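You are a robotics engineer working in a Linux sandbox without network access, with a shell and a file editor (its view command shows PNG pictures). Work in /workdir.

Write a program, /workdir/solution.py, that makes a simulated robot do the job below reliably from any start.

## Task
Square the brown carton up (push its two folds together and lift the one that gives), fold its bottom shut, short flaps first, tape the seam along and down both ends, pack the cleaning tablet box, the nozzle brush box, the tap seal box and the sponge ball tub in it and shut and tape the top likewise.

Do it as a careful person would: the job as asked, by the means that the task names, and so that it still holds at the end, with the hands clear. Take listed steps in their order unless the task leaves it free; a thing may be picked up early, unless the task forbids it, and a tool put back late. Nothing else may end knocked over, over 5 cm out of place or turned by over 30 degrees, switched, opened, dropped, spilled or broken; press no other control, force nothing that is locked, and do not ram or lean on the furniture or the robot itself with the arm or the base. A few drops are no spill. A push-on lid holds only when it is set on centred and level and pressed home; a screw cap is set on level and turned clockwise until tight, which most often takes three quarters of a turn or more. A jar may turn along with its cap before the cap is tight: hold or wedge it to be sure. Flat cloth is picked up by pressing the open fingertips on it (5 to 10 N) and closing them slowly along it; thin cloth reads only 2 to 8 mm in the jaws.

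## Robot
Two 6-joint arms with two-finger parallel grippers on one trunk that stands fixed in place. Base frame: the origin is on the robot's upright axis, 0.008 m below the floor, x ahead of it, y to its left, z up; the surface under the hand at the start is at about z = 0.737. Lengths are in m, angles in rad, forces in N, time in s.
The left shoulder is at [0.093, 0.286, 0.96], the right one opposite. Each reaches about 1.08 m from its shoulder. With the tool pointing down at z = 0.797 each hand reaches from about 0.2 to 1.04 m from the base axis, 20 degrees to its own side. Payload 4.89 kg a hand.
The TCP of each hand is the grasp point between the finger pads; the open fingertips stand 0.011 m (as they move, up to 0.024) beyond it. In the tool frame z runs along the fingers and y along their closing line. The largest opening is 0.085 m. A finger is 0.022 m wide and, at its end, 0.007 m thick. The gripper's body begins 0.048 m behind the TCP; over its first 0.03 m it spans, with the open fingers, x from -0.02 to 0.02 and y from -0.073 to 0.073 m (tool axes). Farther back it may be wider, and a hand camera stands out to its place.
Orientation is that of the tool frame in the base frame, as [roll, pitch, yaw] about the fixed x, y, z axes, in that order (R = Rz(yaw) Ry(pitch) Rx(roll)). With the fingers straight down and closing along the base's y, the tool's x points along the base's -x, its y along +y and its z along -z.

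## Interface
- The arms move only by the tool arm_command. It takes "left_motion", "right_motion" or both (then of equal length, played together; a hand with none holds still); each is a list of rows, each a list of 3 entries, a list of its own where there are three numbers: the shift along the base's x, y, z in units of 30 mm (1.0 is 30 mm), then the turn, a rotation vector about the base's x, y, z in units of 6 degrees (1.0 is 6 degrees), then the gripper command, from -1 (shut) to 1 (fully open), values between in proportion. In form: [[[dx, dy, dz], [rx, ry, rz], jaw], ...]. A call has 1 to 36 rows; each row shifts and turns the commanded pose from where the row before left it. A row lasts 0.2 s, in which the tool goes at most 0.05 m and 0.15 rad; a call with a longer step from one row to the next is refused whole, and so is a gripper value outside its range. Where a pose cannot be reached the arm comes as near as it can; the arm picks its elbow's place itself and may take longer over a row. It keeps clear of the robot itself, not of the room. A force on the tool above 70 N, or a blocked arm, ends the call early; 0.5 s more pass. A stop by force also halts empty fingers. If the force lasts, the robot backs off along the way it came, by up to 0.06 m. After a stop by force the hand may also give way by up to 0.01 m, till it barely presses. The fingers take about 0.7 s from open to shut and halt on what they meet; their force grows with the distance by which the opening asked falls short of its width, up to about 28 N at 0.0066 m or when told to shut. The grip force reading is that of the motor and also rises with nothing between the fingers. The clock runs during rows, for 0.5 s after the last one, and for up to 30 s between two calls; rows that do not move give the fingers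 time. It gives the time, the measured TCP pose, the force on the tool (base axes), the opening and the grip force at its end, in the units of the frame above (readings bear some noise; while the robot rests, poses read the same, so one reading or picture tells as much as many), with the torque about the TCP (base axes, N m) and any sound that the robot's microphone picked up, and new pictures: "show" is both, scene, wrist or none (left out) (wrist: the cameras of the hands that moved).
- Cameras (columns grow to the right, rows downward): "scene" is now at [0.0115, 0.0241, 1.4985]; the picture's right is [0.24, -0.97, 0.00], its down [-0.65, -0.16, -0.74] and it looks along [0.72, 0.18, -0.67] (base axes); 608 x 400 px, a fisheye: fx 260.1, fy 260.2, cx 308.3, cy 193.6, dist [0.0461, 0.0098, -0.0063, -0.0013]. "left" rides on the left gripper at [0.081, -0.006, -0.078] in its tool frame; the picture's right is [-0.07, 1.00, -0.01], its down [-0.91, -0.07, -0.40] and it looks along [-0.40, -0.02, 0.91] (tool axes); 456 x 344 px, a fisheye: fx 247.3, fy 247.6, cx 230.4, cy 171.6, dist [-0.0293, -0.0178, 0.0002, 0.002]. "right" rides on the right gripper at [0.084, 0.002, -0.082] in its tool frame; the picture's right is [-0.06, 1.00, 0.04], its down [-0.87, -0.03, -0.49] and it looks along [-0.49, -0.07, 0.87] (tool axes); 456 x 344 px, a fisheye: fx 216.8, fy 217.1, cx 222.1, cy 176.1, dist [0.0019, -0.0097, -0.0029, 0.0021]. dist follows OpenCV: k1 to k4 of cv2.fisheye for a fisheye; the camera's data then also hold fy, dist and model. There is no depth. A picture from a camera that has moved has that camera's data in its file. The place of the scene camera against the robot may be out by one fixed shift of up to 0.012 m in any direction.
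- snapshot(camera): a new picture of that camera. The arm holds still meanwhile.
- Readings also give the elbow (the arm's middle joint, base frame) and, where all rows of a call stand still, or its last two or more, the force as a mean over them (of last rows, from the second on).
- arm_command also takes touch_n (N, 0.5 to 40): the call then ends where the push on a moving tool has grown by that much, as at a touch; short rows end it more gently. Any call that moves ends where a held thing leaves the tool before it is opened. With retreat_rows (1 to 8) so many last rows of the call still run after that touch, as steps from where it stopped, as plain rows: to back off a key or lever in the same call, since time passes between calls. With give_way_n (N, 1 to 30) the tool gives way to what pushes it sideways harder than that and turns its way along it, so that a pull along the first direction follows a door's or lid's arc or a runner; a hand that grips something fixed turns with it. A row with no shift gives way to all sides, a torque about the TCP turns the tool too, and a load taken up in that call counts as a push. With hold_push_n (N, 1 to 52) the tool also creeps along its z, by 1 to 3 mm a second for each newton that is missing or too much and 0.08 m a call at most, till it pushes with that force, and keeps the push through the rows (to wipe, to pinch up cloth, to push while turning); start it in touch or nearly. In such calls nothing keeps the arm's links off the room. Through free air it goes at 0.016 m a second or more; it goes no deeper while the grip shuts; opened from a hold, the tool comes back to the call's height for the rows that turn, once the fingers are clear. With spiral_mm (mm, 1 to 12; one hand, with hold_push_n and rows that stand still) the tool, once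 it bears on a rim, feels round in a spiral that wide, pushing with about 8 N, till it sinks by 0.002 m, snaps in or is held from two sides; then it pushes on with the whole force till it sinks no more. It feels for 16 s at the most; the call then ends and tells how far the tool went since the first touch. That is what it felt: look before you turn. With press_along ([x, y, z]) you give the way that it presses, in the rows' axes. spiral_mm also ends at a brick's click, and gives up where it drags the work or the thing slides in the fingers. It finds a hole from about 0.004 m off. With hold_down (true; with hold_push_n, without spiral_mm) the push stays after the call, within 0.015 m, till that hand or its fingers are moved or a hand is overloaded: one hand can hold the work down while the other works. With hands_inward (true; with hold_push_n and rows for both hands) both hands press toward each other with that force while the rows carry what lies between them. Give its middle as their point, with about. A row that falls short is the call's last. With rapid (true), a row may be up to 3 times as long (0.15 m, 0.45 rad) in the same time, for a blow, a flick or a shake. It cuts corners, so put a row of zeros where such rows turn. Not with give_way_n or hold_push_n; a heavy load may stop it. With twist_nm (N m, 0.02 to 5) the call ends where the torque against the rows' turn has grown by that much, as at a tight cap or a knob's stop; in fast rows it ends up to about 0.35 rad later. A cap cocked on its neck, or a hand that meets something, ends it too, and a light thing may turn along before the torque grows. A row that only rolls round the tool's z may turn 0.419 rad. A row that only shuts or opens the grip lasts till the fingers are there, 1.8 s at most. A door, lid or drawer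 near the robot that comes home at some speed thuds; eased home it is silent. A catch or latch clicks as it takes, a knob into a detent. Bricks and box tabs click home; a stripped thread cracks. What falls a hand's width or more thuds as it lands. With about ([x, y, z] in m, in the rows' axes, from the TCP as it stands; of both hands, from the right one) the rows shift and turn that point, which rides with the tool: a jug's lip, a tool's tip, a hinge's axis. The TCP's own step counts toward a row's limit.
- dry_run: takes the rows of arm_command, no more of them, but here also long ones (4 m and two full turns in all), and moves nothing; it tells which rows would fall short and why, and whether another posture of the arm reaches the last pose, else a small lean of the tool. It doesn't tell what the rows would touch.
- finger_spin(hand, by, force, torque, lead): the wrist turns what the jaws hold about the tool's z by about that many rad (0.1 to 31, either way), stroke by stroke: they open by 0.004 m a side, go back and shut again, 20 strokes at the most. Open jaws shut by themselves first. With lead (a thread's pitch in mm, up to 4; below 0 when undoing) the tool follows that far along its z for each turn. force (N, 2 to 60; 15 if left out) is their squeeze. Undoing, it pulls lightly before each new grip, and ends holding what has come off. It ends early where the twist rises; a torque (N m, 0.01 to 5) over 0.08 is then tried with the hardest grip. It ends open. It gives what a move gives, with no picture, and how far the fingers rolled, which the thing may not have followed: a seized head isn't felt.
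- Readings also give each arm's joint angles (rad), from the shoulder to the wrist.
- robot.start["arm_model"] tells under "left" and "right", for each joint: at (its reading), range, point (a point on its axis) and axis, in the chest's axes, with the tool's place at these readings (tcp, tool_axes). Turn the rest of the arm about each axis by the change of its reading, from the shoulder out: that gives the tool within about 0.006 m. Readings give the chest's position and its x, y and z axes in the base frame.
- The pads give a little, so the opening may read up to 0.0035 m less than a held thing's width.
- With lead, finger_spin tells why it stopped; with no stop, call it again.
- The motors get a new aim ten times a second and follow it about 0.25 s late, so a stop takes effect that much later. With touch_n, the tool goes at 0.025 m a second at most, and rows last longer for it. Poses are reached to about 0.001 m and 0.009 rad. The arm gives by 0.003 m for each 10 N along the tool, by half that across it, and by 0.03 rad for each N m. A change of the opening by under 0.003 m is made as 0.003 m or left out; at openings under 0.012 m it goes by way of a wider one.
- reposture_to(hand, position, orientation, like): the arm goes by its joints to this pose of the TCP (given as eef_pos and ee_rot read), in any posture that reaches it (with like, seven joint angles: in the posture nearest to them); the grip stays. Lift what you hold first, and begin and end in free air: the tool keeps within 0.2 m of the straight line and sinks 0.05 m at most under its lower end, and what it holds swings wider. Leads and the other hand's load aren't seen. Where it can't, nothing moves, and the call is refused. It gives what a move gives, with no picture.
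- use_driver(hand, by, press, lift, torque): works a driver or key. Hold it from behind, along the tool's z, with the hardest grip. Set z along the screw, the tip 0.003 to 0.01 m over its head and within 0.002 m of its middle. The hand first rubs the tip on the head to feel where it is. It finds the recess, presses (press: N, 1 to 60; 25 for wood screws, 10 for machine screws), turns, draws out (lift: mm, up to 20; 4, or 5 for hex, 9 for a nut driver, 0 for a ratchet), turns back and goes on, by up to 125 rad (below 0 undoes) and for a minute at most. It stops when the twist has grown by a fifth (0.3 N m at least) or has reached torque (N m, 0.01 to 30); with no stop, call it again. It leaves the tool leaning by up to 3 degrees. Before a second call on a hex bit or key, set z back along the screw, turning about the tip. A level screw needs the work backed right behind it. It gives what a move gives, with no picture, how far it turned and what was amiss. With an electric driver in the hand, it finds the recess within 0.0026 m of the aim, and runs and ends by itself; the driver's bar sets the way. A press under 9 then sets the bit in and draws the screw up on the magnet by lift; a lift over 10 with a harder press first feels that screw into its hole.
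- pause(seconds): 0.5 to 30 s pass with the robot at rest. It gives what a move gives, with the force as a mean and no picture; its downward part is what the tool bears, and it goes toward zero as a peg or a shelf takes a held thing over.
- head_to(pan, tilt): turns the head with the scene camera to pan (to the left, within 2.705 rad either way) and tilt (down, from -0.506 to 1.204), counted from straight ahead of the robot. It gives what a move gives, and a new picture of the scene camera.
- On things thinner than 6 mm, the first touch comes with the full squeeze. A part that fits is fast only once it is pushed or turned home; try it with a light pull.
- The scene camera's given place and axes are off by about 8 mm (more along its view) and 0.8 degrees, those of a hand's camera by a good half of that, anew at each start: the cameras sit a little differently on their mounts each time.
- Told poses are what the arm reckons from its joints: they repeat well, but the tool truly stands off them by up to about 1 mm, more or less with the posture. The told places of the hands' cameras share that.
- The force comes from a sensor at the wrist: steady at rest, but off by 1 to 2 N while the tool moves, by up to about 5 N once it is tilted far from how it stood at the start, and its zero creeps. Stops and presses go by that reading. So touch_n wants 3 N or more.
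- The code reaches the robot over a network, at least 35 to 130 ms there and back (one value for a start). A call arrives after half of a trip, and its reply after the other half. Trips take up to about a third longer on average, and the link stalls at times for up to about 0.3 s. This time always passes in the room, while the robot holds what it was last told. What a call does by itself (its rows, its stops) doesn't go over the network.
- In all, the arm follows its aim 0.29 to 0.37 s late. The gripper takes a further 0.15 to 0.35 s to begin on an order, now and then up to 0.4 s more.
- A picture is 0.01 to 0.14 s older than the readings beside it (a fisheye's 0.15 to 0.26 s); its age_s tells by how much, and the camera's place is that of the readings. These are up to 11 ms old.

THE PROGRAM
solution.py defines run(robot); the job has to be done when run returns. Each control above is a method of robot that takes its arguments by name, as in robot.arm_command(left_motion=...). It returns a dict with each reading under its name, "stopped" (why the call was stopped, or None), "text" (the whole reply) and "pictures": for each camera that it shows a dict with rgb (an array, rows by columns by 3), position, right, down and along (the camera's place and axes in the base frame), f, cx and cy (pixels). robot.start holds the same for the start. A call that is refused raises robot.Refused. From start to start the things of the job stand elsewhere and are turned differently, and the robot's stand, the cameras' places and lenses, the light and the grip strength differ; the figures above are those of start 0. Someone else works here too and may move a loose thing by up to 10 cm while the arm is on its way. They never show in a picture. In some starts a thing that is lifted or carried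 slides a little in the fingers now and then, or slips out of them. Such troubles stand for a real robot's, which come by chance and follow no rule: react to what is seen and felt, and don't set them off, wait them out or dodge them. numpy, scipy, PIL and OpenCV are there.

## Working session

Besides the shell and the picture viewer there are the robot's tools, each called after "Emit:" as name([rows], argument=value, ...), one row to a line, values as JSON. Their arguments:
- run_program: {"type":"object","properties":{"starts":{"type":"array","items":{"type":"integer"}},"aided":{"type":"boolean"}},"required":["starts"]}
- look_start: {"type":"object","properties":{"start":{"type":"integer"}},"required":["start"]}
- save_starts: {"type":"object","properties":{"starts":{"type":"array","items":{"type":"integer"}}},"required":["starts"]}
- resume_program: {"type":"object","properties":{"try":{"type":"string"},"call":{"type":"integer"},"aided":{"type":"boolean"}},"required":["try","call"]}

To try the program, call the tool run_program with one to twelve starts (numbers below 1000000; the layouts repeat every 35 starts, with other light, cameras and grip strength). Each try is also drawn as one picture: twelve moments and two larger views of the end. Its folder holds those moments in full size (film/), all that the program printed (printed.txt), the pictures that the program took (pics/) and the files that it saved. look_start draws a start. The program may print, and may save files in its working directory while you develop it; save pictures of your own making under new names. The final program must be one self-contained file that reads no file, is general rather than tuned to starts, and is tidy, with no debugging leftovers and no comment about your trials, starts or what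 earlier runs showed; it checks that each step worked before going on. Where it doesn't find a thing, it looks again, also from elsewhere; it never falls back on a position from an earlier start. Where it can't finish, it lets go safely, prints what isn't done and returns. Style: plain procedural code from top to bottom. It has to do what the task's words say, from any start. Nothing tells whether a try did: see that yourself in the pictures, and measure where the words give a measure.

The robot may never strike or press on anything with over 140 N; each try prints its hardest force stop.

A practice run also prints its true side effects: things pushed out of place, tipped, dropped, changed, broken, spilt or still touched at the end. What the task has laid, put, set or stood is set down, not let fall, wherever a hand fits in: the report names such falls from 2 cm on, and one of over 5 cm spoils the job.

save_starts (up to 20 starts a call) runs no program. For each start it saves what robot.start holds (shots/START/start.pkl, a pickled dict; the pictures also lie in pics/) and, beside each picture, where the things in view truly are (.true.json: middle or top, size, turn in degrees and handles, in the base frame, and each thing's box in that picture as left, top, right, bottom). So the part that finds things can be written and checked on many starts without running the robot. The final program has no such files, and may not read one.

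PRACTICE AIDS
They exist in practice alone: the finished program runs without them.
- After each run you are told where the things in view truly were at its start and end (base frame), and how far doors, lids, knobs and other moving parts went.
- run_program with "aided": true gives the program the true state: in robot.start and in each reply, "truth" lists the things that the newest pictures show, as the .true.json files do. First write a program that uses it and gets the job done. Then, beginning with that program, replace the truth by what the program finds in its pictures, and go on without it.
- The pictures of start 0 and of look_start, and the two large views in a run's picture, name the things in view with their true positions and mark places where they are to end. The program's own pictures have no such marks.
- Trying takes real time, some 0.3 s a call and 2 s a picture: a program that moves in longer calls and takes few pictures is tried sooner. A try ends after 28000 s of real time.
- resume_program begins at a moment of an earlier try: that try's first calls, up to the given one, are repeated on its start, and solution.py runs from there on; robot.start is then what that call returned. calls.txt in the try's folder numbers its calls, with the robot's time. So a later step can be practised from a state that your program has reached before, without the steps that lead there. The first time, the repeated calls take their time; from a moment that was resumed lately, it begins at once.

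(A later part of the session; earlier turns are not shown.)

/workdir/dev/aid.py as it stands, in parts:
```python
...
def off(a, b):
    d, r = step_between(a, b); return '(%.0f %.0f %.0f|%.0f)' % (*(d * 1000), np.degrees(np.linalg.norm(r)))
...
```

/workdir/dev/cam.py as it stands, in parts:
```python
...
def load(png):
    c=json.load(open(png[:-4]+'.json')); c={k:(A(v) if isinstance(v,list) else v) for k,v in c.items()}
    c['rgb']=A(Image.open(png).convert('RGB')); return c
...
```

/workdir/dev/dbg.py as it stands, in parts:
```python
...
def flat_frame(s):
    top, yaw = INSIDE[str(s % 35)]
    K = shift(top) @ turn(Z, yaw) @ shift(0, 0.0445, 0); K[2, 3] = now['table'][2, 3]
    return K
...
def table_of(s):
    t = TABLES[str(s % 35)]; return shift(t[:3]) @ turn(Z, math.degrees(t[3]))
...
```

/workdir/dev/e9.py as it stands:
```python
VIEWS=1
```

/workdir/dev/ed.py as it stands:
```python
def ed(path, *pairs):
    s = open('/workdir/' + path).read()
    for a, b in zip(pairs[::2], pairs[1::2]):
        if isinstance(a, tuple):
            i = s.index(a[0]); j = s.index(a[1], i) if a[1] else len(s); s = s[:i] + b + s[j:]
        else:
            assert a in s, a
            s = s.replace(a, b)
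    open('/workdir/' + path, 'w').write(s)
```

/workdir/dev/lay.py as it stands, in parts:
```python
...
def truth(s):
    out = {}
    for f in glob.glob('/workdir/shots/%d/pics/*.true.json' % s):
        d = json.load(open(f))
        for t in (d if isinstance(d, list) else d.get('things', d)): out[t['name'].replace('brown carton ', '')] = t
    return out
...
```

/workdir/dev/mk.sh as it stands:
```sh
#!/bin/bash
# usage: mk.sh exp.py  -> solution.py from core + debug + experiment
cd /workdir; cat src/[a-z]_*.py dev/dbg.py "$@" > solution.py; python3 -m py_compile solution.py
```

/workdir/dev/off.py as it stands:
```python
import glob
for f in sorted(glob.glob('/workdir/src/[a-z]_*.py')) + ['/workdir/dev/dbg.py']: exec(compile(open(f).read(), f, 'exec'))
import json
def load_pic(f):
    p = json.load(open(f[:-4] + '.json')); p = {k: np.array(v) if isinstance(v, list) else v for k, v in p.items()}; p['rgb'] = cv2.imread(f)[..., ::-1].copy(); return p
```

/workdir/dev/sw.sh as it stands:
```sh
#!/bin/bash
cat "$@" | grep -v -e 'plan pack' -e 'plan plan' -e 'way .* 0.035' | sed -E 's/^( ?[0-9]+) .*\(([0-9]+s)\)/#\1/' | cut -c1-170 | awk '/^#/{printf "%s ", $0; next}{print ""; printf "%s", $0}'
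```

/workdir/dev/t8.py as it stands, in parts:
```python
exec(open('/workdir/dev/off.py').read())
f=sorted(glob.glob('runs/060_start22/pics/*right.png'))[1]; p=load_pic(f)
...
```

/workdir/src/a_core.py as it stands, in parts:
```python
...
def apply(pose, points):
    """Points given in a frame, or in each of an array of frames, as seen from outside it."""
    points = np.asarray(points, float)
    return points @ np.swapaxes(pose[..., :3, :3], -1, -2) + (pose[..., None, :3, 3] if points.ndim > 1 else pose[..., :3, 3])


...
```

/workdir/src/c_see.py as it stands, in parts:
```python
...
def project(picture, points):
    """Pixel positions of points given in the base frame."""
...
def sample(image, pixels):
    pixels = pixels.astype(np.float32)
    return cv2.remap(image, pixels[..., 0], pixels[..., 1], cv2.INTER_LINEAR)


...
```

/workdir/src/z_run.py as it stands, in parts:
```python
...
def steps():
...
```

View /workdir/dev/v.png

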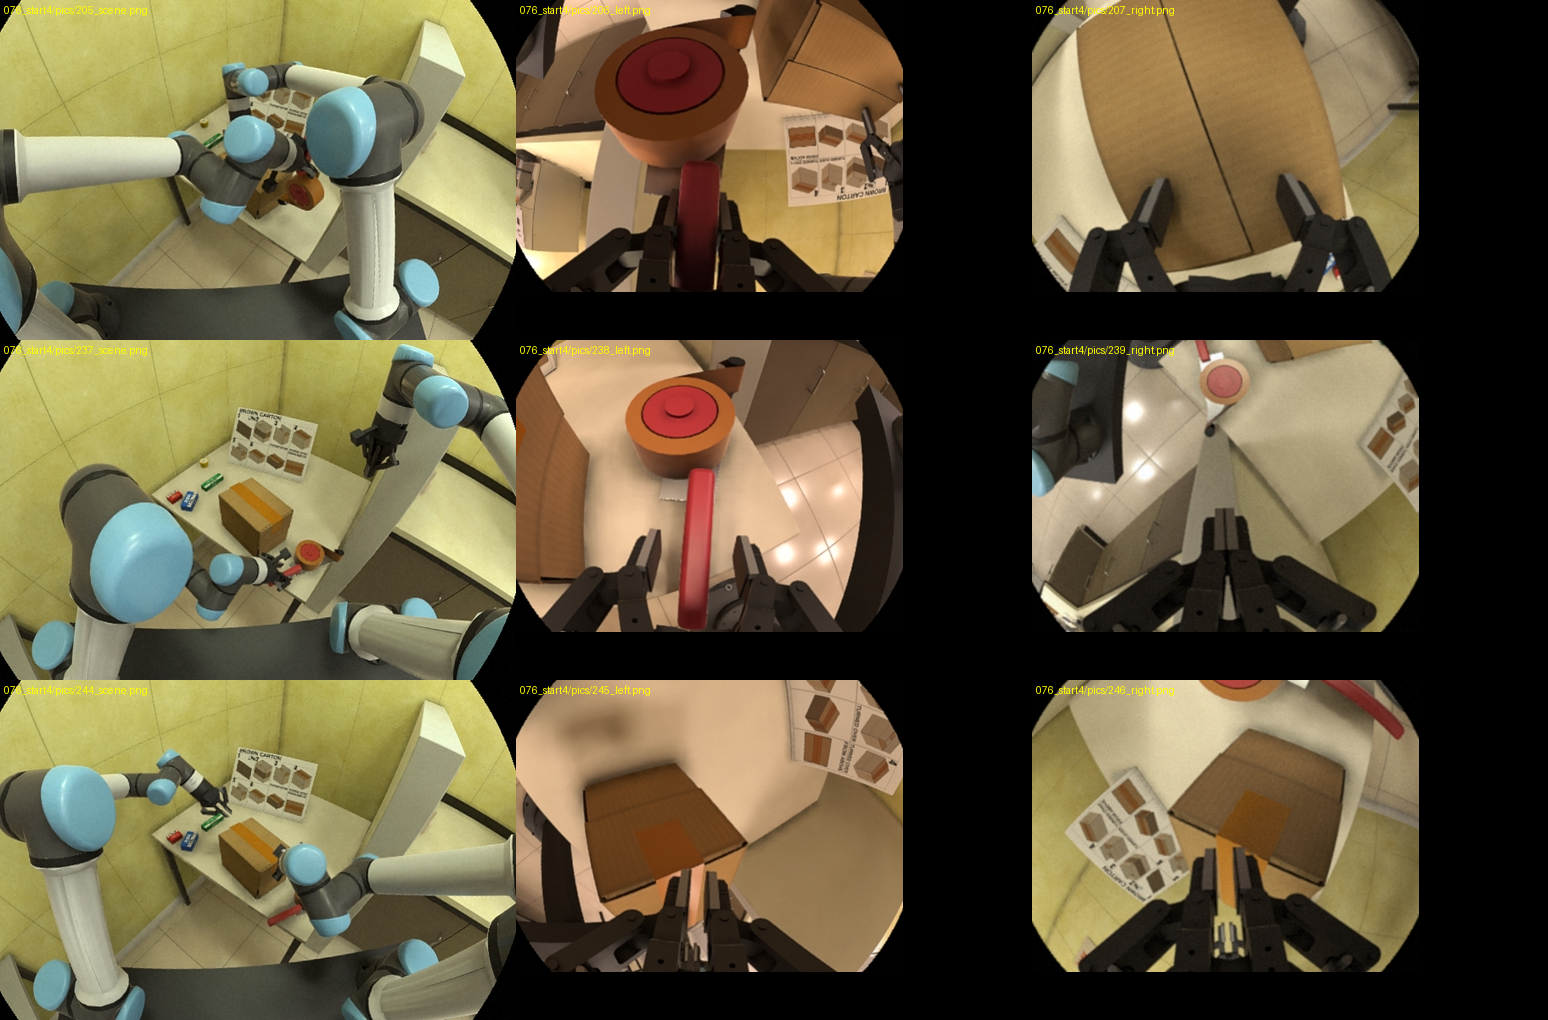

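```bash
cd /workdir
cat > dev/v1.py <<'E'
exec(open('/workdir/dev/off.py').read())
sys.path.insert(0,'/workdir/dev'); from lay import truth
import matplotlib; matplotlib.use('Agg'); import matplotlib.pyplot as plt
def uv(rgb):
    L=np.log(cv2.GaussianBlur(rgb,(0,0),.6).astype(np.float32)+6); return np.dstack([L[...,0]-L[...,1],L[...,1]-L[...,2],L.mean(-1)])
fig,ax=plt.subplots(1,2,figsize=(16,8)); rng=np.random.default_rng(0); W=[]
for s in range(35):
  T=table_of(s); K=flat_frame(s)
  for c in ('scene','left','right'):
    f='/workdir/shots/%d/pics/000_%s.png'%(s,c); p=load_pic(f); U=uv(p['rgb'])
    def at(P):
        px=project(p,P); ok=(np.hypot(*(px-[p['cx'],p['cy']]).T)<p['f']*.85)&(px[:,1]>3)&(px[:,1]<U.shape[0]-3); return sample(U,px[ok][None])[0] if ok.sum()>10 else None
    t=at(apply(T,rng.uniform([.02,.02,0],[.5,.82,0],(600,3))))
    if t is None or len(t)<200: continue
    t=t[t[:,2]>np.percentile(t[:,2],70)]; w=np.median(t,0); W.append(w)
    for col,P in (('saddlebrown',apply(K,rng.uniform([-.09,-.1,.01],[.24,.1,.01],(100,3)))),('olive',apply(T,rng.uniform([0,.865,.05],[.7,.865,.3],(100,3)))),('pink',apply(T,rng.uniform([-.2,.2,-.72],[.0,.7,-.72],(100,3)))),('k',apply(T,rng.uniform([.3,-.5,-.5],[.3,-.2,0],(100,3))))):
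        v=at(P)
        if v is not None: m=np.median(v,0)-w; ax[0].plot(m[0],m[1],'o',c=col,ms=4); ax[1].plot(m[0],m[2],'o',c=col,ms=4)
    d=json.load(open(f[:-4]+'.true.json'))
    for t in (d if isinstance(d,list) else d.get('things',d)):
        col={'cle':'b','noz':'g','tap':'r','spo':'gold','red':'m'}.get(t['name'][:3])
        if not col: continue
        b=[v for k,v in t.items() if 'box' in k][0]; R=U[int(b[1]):int(b[3])+1,int(b[0]):int(b[2])+1].reshape(-1,3)-w
        if len(R)<30: continue
        for col,dirn in ([(col,{'b':(-1,-1),'g':(-1,0),'r':(1,-.3),'gold':(0,1)}[col])] if col!='m' else [('m',(1,-.5)),('orange',(.3,1))]):
            sc=R[:,:2]@dirn; m=np.median(R[sc>=np.percentile(sc,88 if col not in('m','orange') else 93)],0); ax[0].plot(m[0],m[1],'.',c=col); ax[1].plot(m[0],m[2],'.',c=col)
for a in ax: a.grid()
plt.tight_layout(); plt.savefig('/workdir/dev/v.png',dpi=85); W=np.array(W); print(W.min(0),W.mean(0),W.max(0))
E
python3 dev/v1.py
```

```text
Traceback (most recent call last):
  File "/workdir/dev/v1.py", line 3, in <module>
    import matplotlib; matplotlib.use('Agg'); import matplotlib.pyplot as plt
    ^^^^^^^^^^^^^^^^^
ModuleNotFoundError: No module named 'matplotlib'
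```

View /workdir/dev/v.png

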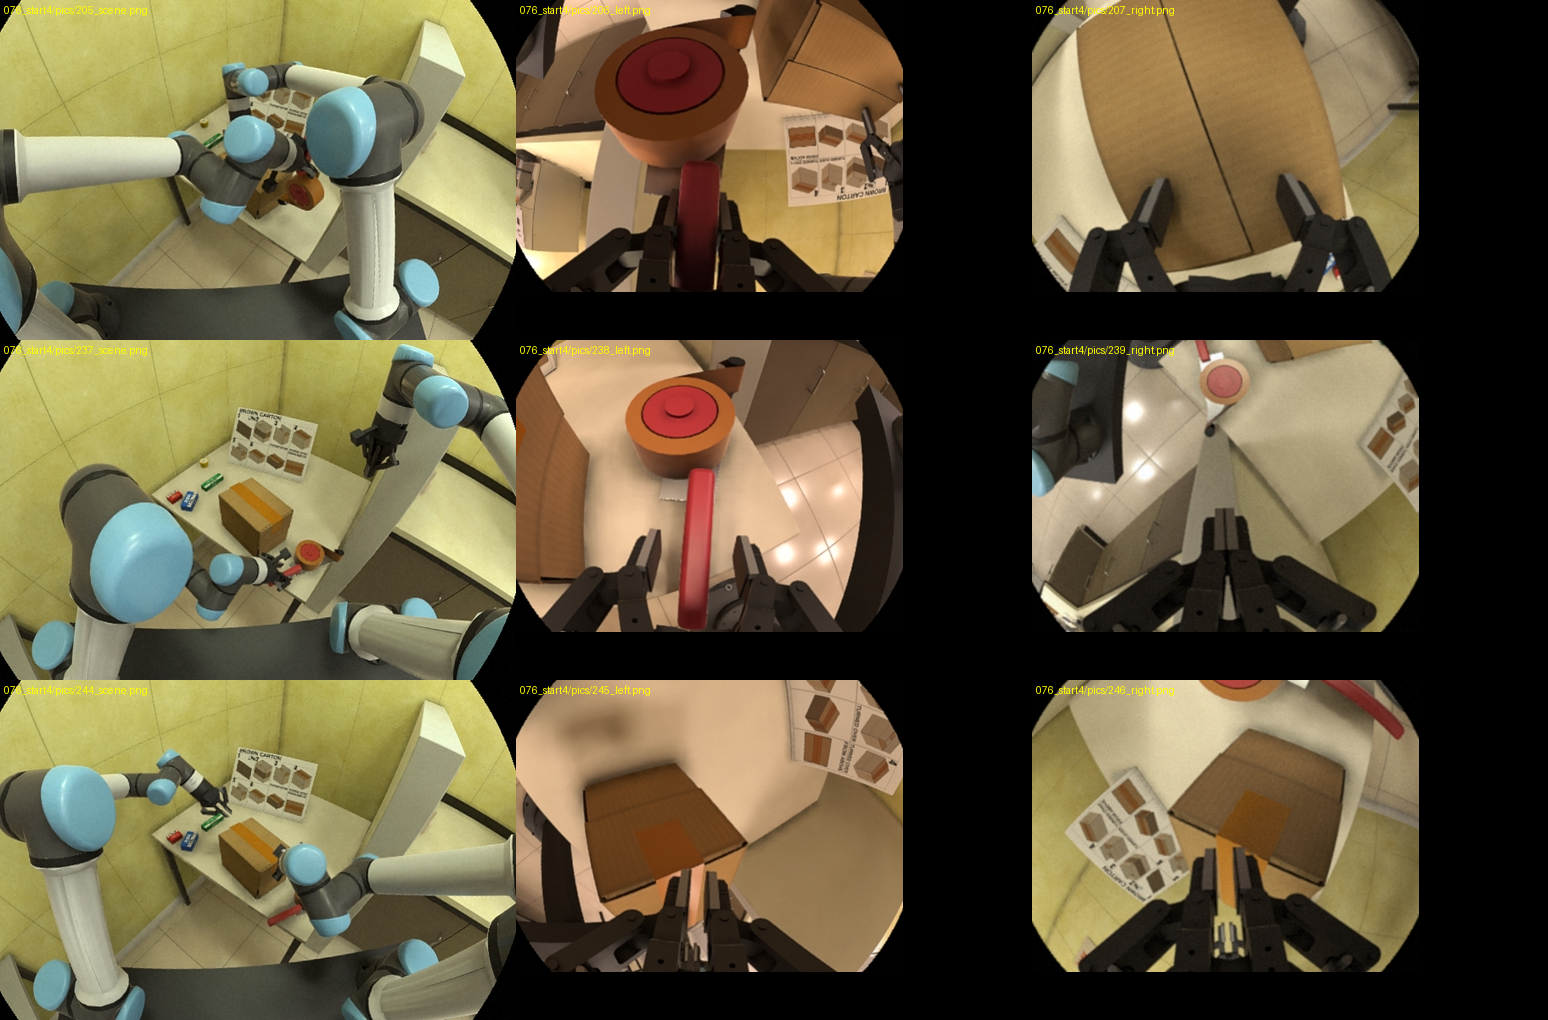

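```bash
cd /workdir && wc -l src/*.py dev/aid.py dev/dbg.py && cat src/a_core.py src/b_things.py
```

```text
  285 src/a_core.py
   86 src/b_things.py
  277 src/c_plan.py
  100 src/c_see.py
   18 src/c_view.py
  156 src/d_carry.py
  180 src/e_turn.py
  122 src/f_fold.py
  157 src/g_tape.py
   77 src/i_pack.py
   33 src/z_run.py
   58 dev/aid.py
  129 dev/dbg.py
 1678 total
import math
import re
from contextlib import contextmanager

import cv2
import numpy as np
from scipy.optimize import least_squares, minimize
from scipy.spatial.transform import Rotation

HANDS = ("left", "right")
SIDE = {"left": -1, "right": 1}
X, Y, Z = np.eye(3)
DOWN = np.diag([1.0, -1, -1, 1])
OPEN = 0.085
FINGERTIPS = np.array([0.011, 0.007])  # Half the width and half the thickness of the shut fingers' end.

# What the program knows as it goes: the robot, its last readings and aims, and the things found.
now = {}


# ---------------------------------------------------------------- geometry

def vec(*values):
    return np.array(values, float)


def unit(v):
    return np.asarray(v, float) / np.linalg.norm(v, axis=-1, keepdims=True)


def shift(*offset):
    """The 4x4 shift by a vector or by x, y and z. Like turn, it gives an array of poses for an array of values."""
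    offset = np.stack(np.broadcast_arrays(*offset), -1) if len(offset) == 3 else np.asarray(offset[0], float)
    pose = np.zeros(offset.shape[:-1] + (4, 4)) + np.eye(4)
    pose[..., :3, 3] = offset
    return pose


def turn(axis, degrees):
    """The 4x4 turn about an axis."""
    x, y, z = unit(axis)
    cross = np.array([[0, -z, y, 0], [z, 0, -x, 0], [-y, x, 0, 0], [0, 0, 0, 0]])
    angle = np.radians(degrees)[..., None, None]
    return np.eye(4) + np.sin(angle) * cross + (1 - np.cos(angle)) * (cross @ cross)


def sin(degrees):
    return np.sin(np.radians(degrees))


def cos(degrees):
    return np.cos(np.radians(degrees))


def frame(point, z_axis, x_hint):
    """The pose at a point with this z axis and with its x axis as near to the hint as may be."""
    z = unit(z_axis)
    x = unit(x_hint - z * np.dot(x_hint, z))
    pose = shift(point)
    pose[:3, :3] = np.column_stack([x, np.cross(z, x), z])
    return pose


def inverse(pose):
    return np.linalg.inv(pose)


def apply(pose, points):
    """Points given in a frame, or in each of an array of frames, as seen from outside it."""
    points = np.asarray(points, float)
    return points @ np.swapaxes(pose[..., :3, :3], -1, -2) + (pose[..., None, :3, 3] if points.ndim > 1 else pose[..., :3, 3])


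def heading(direction):
    return math.degrees(math.atan2(direction[1], direction[0]))


def wrap(degrees, period=360):
    return (degrees + period / 2) % period - period / 2


def step_between(a, b):
    """The shift and the rotation vector, in base axes, from one pose to another."""
    return b[:3, 3] - a[:3, 3], Rotation.from_matrix(b[:3, :3] @ a[:3, :3].T).as_rotvec()


def stepped(pose, offset, rotation):
    moved = shift(pose[:3, 3] + offset)
    moved[:3, :3] = Rotation.from_rotvec(rotation).as_matrix() @ pose[:3, :3]
    return moved


def blend(a, b, share):
    offset, rotation = step_between(a, b)
    return stepped(a, offset * share, rotation * share)


# ---------------------------------------------------------------- arm model
# The right arm is the mirror image of the left one, so both are worked out as a left arm.

ARM_FOOT = vec(0.06, 0.42, 0.9602)
UPPER_ARM, FOREARM, WRIST_ASIDE, WRIST_AHEAD, WRIST_TO_TCP = 0.425, 0.392, 0.134, 0.1, 0.242
JOINT_LOW = vec(-2.967, -1.658, 0.035, -1.152, -2.65, -3.054)
JOINT_HIGH = vec(2.967, 1.955, 2.72, 4.765, 2.65, 3.054)


def mirror_of(hand):
    return vec(1, 1 if hand == "left" else -1, 1)


def solve_joints(hand, poses, wrist=1):
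    """Joint angles (elbow up) for an array of tool poses, and how much reach is left at each."""
    m = mirror_of(hand)
    axes = poses[:, :3, :3] * m[:, None] * m
    centre = poses[:, :3, 3] * m - WRIST_TO_TCP * axes[:, :, 2] - ARM_FOOT
    radius = np.hypot(centre[:, 0], centre[:, 1])
    aside = np.arcsin(np.minimum(WRIST_ASIDE / radius, 1))
    swing = np.arctan2(centre[:, 1], centre[:, 0]) + aside
    c, s = np.cos(swing)[:, None], np.sin(swing)[:, None]
    axes = axes * vec(-1, 1, -1)
    ahead, left, up = c * axes[:, 0] + s * axes[:, 1], c * axes[:, 1] - s * axes[:, 0], axes[:, 2]
    pitch = np.arctan2(wrist * ahead[:, 2], wrist * up[:, 2])
    out = radius * np.cos(aside) - WRIST_AHEAD * np.cos(pitch)
    high = centre[:, 2] + WRIST_AHEAD * np.sin(pitch)
    span = np.hypot(out, high)
    elbow = np.arccos(np.clip((span ** 2 - UPPER_ARM ** 2 - FOREARM ** 2) / (2 * UPPER_ARM * FOREARM), -1, 1))
    lift = np.arctan2(out, high) - np.arctan2(FOREARM * np.sin(elbow), UPPER_ARM + FOREARM * np.cos(elbow))
    joints = np.column_stack([-swing, lift, elbow, (lift + elbow - pitch + 1.33) % (2 * np.pi) - 1.33,
                              wrist * np.arccos(np.clip(left[:, 2], -1, 1)),
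                              np.arctan2(wrist * left[:, 0], wrist * left[:, 1])])
    return joints, np.minimum(UPPER_ARM + FOREARM - span, radius - WRIST_ASIDE - 0.02)


def arm_skeleton(joints):
    """Directions and joint places of a left arm, for an array of joint angles."""
    q = joints[:, :, None]
    ahead = np.cos(q[:, 0]) * X - np.sin(q[:, 0]) * Y
    inward = np.cross(ahead, Z)
    elbow = ARM_FOOT + UPPER_ARM * (np.sin(q[:, 1]) * ahead + np.cos(q[:, 1]) * Z)
    slope = q[:, 1] + q[:, 2]
    wrist = elbow + FOREARM * (np.sin(slope) * ahead + np.cos(slope) * Z)
    link = np.cos(slope - q[:, 3]) * ahead - np.sin(slope - q[:, 3]) * Z
    tool = np.cos(q[:, 4]) * inward + np.sin(q[:, 4]) * np.cross(link, inward)
    knuckle = wrist + WRIST_ASIDE * inward
    return inward, link, tool, elbow, wrist, knuckle, knuckle + WRIST_AHEAD * link


def tool_poses(hand, joints):
    _, link, tool, _, _, _, centre = arm_skeleton(joints)
    roll = joints[:, 5:]
    x = np.sin(roll) * np.cross(tool, link) - np.cos(roll) * link
    m = mirror_of(hand)
    poses = np.tile(np.eye(4), (len(joints), 1, 1))
    poses[:, :3] = np.stack([x * m, np.cross(tool * m, x * m), tool * m, (centre + WRIST_TO_TCP * tool) * m], -1)
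    return poses


def arm_balls(hand, joints):
    """Balls that cover the links, for an array of joint angles: their middles and their radii."""
    inward, link, tool, elbow, wrist, knuckle, centre = arm_skeleton(joints)
    rods = [(ARM_FOOT + 0.14 * inward, elbow + 0.14 * inward, 0.06, 8),
            (elbow - 0.005 * inward, elbow + 0.09 * inward, 0.06, 3),
            (elbow + 0.007 * inward, wrist + 0.007 * inward, 0.043, 11),
            (wrist - 0.028 * inward, knuckle, 0.045, 5),
            (knuckle - 0.02 * link, centre, 0.043, 4),
            (centre - 0.025 * tool, centre + 0.13 * tool, 0.043, 5)]
    middles = [a + (b - a) * share for a, b, _, count in rods for share in np.linspace(0, 1, count)]
    radii = [radius for _, _, radius, count in rods for _ in range(count)]
    return np.stack(middles, 1) * mirror_of(hand), np.array(radii)


def box_distance(points, pose, low, high):
    """Signed distance from points to a box that spans low..high in the given frame."""
    x, y, z = np.moveaxis(np.abs(apply(inverse(pose @ shift((high + low) / 2)), points)) - (high - low) / 2, -1, 0)
    outside = np.sqrt(np.maximum(x, 0) ** 2 + np.maximum(y, 0) ** 2 + np.maximum(z, 0) ** 2)
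    return outside + np.minimum(np.maximum(np.maximum(x, y), z), 0)


# ---------------------------------------------------------------- moving

def begin(robot):
    now.clear()
    now.update({"robot": robot, "reading": robot.start, "aim": {}, "gap": {}, "load": dict.fromkeys(HANDS), "held": None,
                "heard": "", "things": {}, "left out": (), "packed": {}})
    for hand in HANDS:
        now["aim"][hand] = measured(hand)
        now["gap"][hand] = min(opening(hand), OPEN)


def measured(hand):
    pose = shift(now["reading"][hand + "_eef_pos"])
    pose[:3, :3] = Rotation.from_euler("xyz", now["reading"][hand + "_ee_rot"]).as_matrix()
    return pose


def aim(hand):
    return now["aim"][hand].copy()


def force(hand):
    return vec(*now["reading"][hand + "_wrist_force"])


def opening(hand):
    return now["reading"][hand + "_gripper_width"]


def squeeze(hand):
    return now["reading"][hand + "_finger_force"]


def joints_of(hand):
    return np.delete(vec(*now["reading"][hand + "_joint angles"]), 2)


def fill_in(starts, routes, stride, swing):
    """Splits the routes of one or both hands into equally many small steps."""
    steps = {hand: [] for hand in routes}
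    last = dict(starts)
    for index in range(max(len(route) for route in routes.values())):
        goals = {hand: route[min(index, len(route) - 1)] for hand, route in routes.items()}
        legs = {hand: step_between(last[hand], goals[hand]) for hand in routes}
        length = max(max(np.linalg.norm(offset) / stride, np.linalg.norm(rotation) / swing)
                     for offset, rotation in legs.values())
        count = max(1, math.ceil(length - 1e-6))
        for hand, (offset, rotation) in legs.items():
            steps[hand] += [stepped(last[hand], offset * k / count, rotation * k / count) for k in range(1, count + 1)]
        last.update(goals)
    return steps


def play(routes, speed=0.2, spin=0.65, **options):
    """Moves the hands through their poses (speed in m/s, spin in rad/s). Returns whether a touch that was asked for ended it."""
    steps = fill_in(now["aim"], routes, speed * 0.2, spin * 0.2)
    leader = next(iter(steps))
    for first in range(0, len(steps[leader]), 36):
        motions = {}
        for hand, poses in steps.items():
            rows = motions[hand + "_motion"] = []
            for pose in poses[first:first + 36]:
                offset, rotation = step_between(now["aim"][hand], pose)
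                rows.append([(offset / 0.03).tolist(), (np.degrees(rotation) / 6).tolist(),
                             float(2 * now["gap"][hand] / OPEN - 1)])
                now["aim"][hand] = pose
        now["reading"] = now["robot"].arm_command(**motions, **options)
        now["heard"] += "".join(re.findall("heard:.*", now["reading"]["text"]))
        why = now["reading"]["stopped"] or ("out of reach" if "out of reach" in now["reading"]["text"] else None)
        if why:
            touched = "as much as was asked" in why
            now["aim"].update({hand: measured(hand) for hand in (steps if touched else HANDS)})
            if touched:
                return True
            if "left the tool" not in why or any(now["load"][hand] for hand in steps):
                raise RuntimeError(f"a move was cut short: {why}")
            reached = first + np.abs(np.array(steps[leader][first:first + 36]) - aim(leader)).sum((1, 2)).argmin()
            return play({hand: poses[reached:] for hand, poses in steps.items()}, speed, spin, **options)
    return False


def set_gaps(**gaps):
    """Opens or shuts the jaws to these widths and waits for them."""
    now["gap"].update(gaps)
    play({hand: [aim(hand)] * 3 for hand in gaps})


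def feel(hand):
    """The force on the resting hand, as a mean over a moment."""
    now["reading"] = now["robot"].pause(seconds=0.5)
    return force(hand)


def press(hand, direction, newtons, give, free, reach):
    """Edges the hand along a direction till it pushes with that force. Returns how far it went.

    Give is how far hand and work yield for each newton, and free is the force that the hand felt before it touched."""
    gone = 0.0
    for _ in range(8):
        missing = newtons - (free - feel(hand)) @ direction
        if abs(missing) < 0.25 * newtons:
            return gone
        gone += missing * give
        if abs(gone) > reach:
            break
        play({hand: [shift(missing * give * direction) @ aim(hand)]}, speed=0.03)
    raise RuntimeError(f"the {hand} hand feels nothing where it should press")


# ---------------------------------------------------------------- the things
# Table frame: the origin is the near right corner of its top, x runs to the back and y to the left.
# Carton frame: the origin is its middle, x runs to the fold that gives, y to the top flaps and z to the back wall.
# Lid frame: the origin is the middle of the standing carton's upper end, x runs along its length and z up.
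# Gun frame: the origin is its middle, x runs to the nose and z along the roll's axle.

TABLE_DEPTH, TABLE_WIDTH, TABLE_HEIGHT = 0.80, 0.84, 0.731
PARTITION_LOW, PARTITION_HIGH = vec(0.28, -0.14, -0.7), vec(1.2, -0.025, 0.64)

LENGTH, WIDTH, HEIGHT, FLAP, BOARD = 0.22, 0.15, 0.101, 0.075, 0.0035
HALF = vec(LENGTH / 2 + BOARD, HEIGHT / 2 + FLAP, WIDTH / 2 + BOARD)
SHUT = HEIGHT / 2 + BOARD
BOTTOM, TOP = -1, 1

ROLLER, GUN_HEIGHT = vec(0.1415, -0.0505, 0), 0.029
GUN_BALLS = np.array([(0.036 + 0.028 * cos(a), 0.009 + 0.028 * sin(a), 0, 0.033) for a in range(0, 360, 60)]
                     + [(x, -0.017, 0, 0.018) for x in (-0.14, -0.11, -0.08)]
                     + [(0.135, -0.045, 0, 0.028), (0.1, -0.03, 0, 0.028)])
GUN_BOXES = [(vec(-0.018, -0.045, -0.029), vec(0.09, 0.063, 0.029)), (vec(0.05, -0.063, -0.029), vec(0.154, -0.01, 0.029)),
             (vec(-0.153, -0.029, -0.029), vec(0, -0.005, 0.018))]

SEALS, TABLETS, TUB, BRUSHES = GOODS = "tap seal box", "cleaning tablet box", "sponge ball tub", "nozzle brush box"


def flaps(end, long):
    """Where two opposite flaps are among the carton's folds: the angle between its walls, then how far each flap is shut."""
    return 1 + 4 * (end == TOP) + 2 * long + np.arange(2)


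def carton_boards(folds):
    """The four walls and the eight flaps as boxes: their frames, their low corners and their high corners."""
    long = np.array([False, False, True, True])
    slant = WIDTH / 2 * vec(cos(folds[0]), 0, sin(folds[0]))
    walls = shift(np.array([-LENGTH / 2 * X, LENGTH / 2 * X, -slant, slant])) @ turn(Y, vec(-folds[0], 180 - folds[0], 180, 0))
    half = np.where(long[:, None], vec(HALF[0], HEIGHT / 2, 0), vec(WIDTH / 2, HEIGHT / 2 - BOARD, 0))
    hinges = [walls @ turn(Z, 90 - 90 * end) @ shift(half * Y) @ turn(X, -folds[flaps(end, False)[0]:][:4]) for end in (BOTTOM, TOP)]
    wide = (half - BOARD) * X
    return (np.concatenate([walls, *hinges]), np.concatenate([-half, -wide, -wide]),
            np.concatenate([half, wide + FLAP * Y, wide + FLAP * Y]) + BOARD * Z)


def corners(frames, lows, highs):
    """The eight corners of each of some boxes."""
    points = np.where(np.array(list(np.ndindex(2, 2, 2))), highs[:, None], lows[:, None])
    return apply(frames, points)


def note_carton(pose, folds):
    points = corners(*carton_boards(folds))
    now["folds"] = folds
    now["things"]["carton"] = pose, [(points.min((0, 1)), points.max((0, 1)))]


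def note_folds(which, angle):
    now["folds"][which] = angle
    note_carton(place_of("carton"), now["folds"])


def place_of(name):
    return now["things"][name][0]


def on_table(x, y, yaw, height=0.0):
    return now["table"] @ shift(x, y, height) @ turn(Z, yaw)


def table_place(name):
    """Where a thing is in the table frame: x, y, yaw and height."""
    pose = inverse(now["table"]) @ place_of(name)
    return pose[0, 3], pose[1, 3], heading(pose[:3, 0]), pose[2, 3]


def lid_frame():
    pose = place_of("carton")
    return frame(pose[:3, 3] + SHUT * Z, Z, pose[:3, 0] * np.sign(pose[:3, 0] @ now["stand"][:3, 0]))


def shut_box(lid, top=0.0):
    return lid, vec(-HALF[0], -HALF[2], -HALF[1] - SHUT), vec(HALF[0], HALF[2], top)


def lies_near(pose, goal, distance, degrees):
    offset, rotation = step_between(pose, goal)
    return np.linalg.norm(offset) < distance and np.linalg.norm(rotation) < math.radians(degrees)
```

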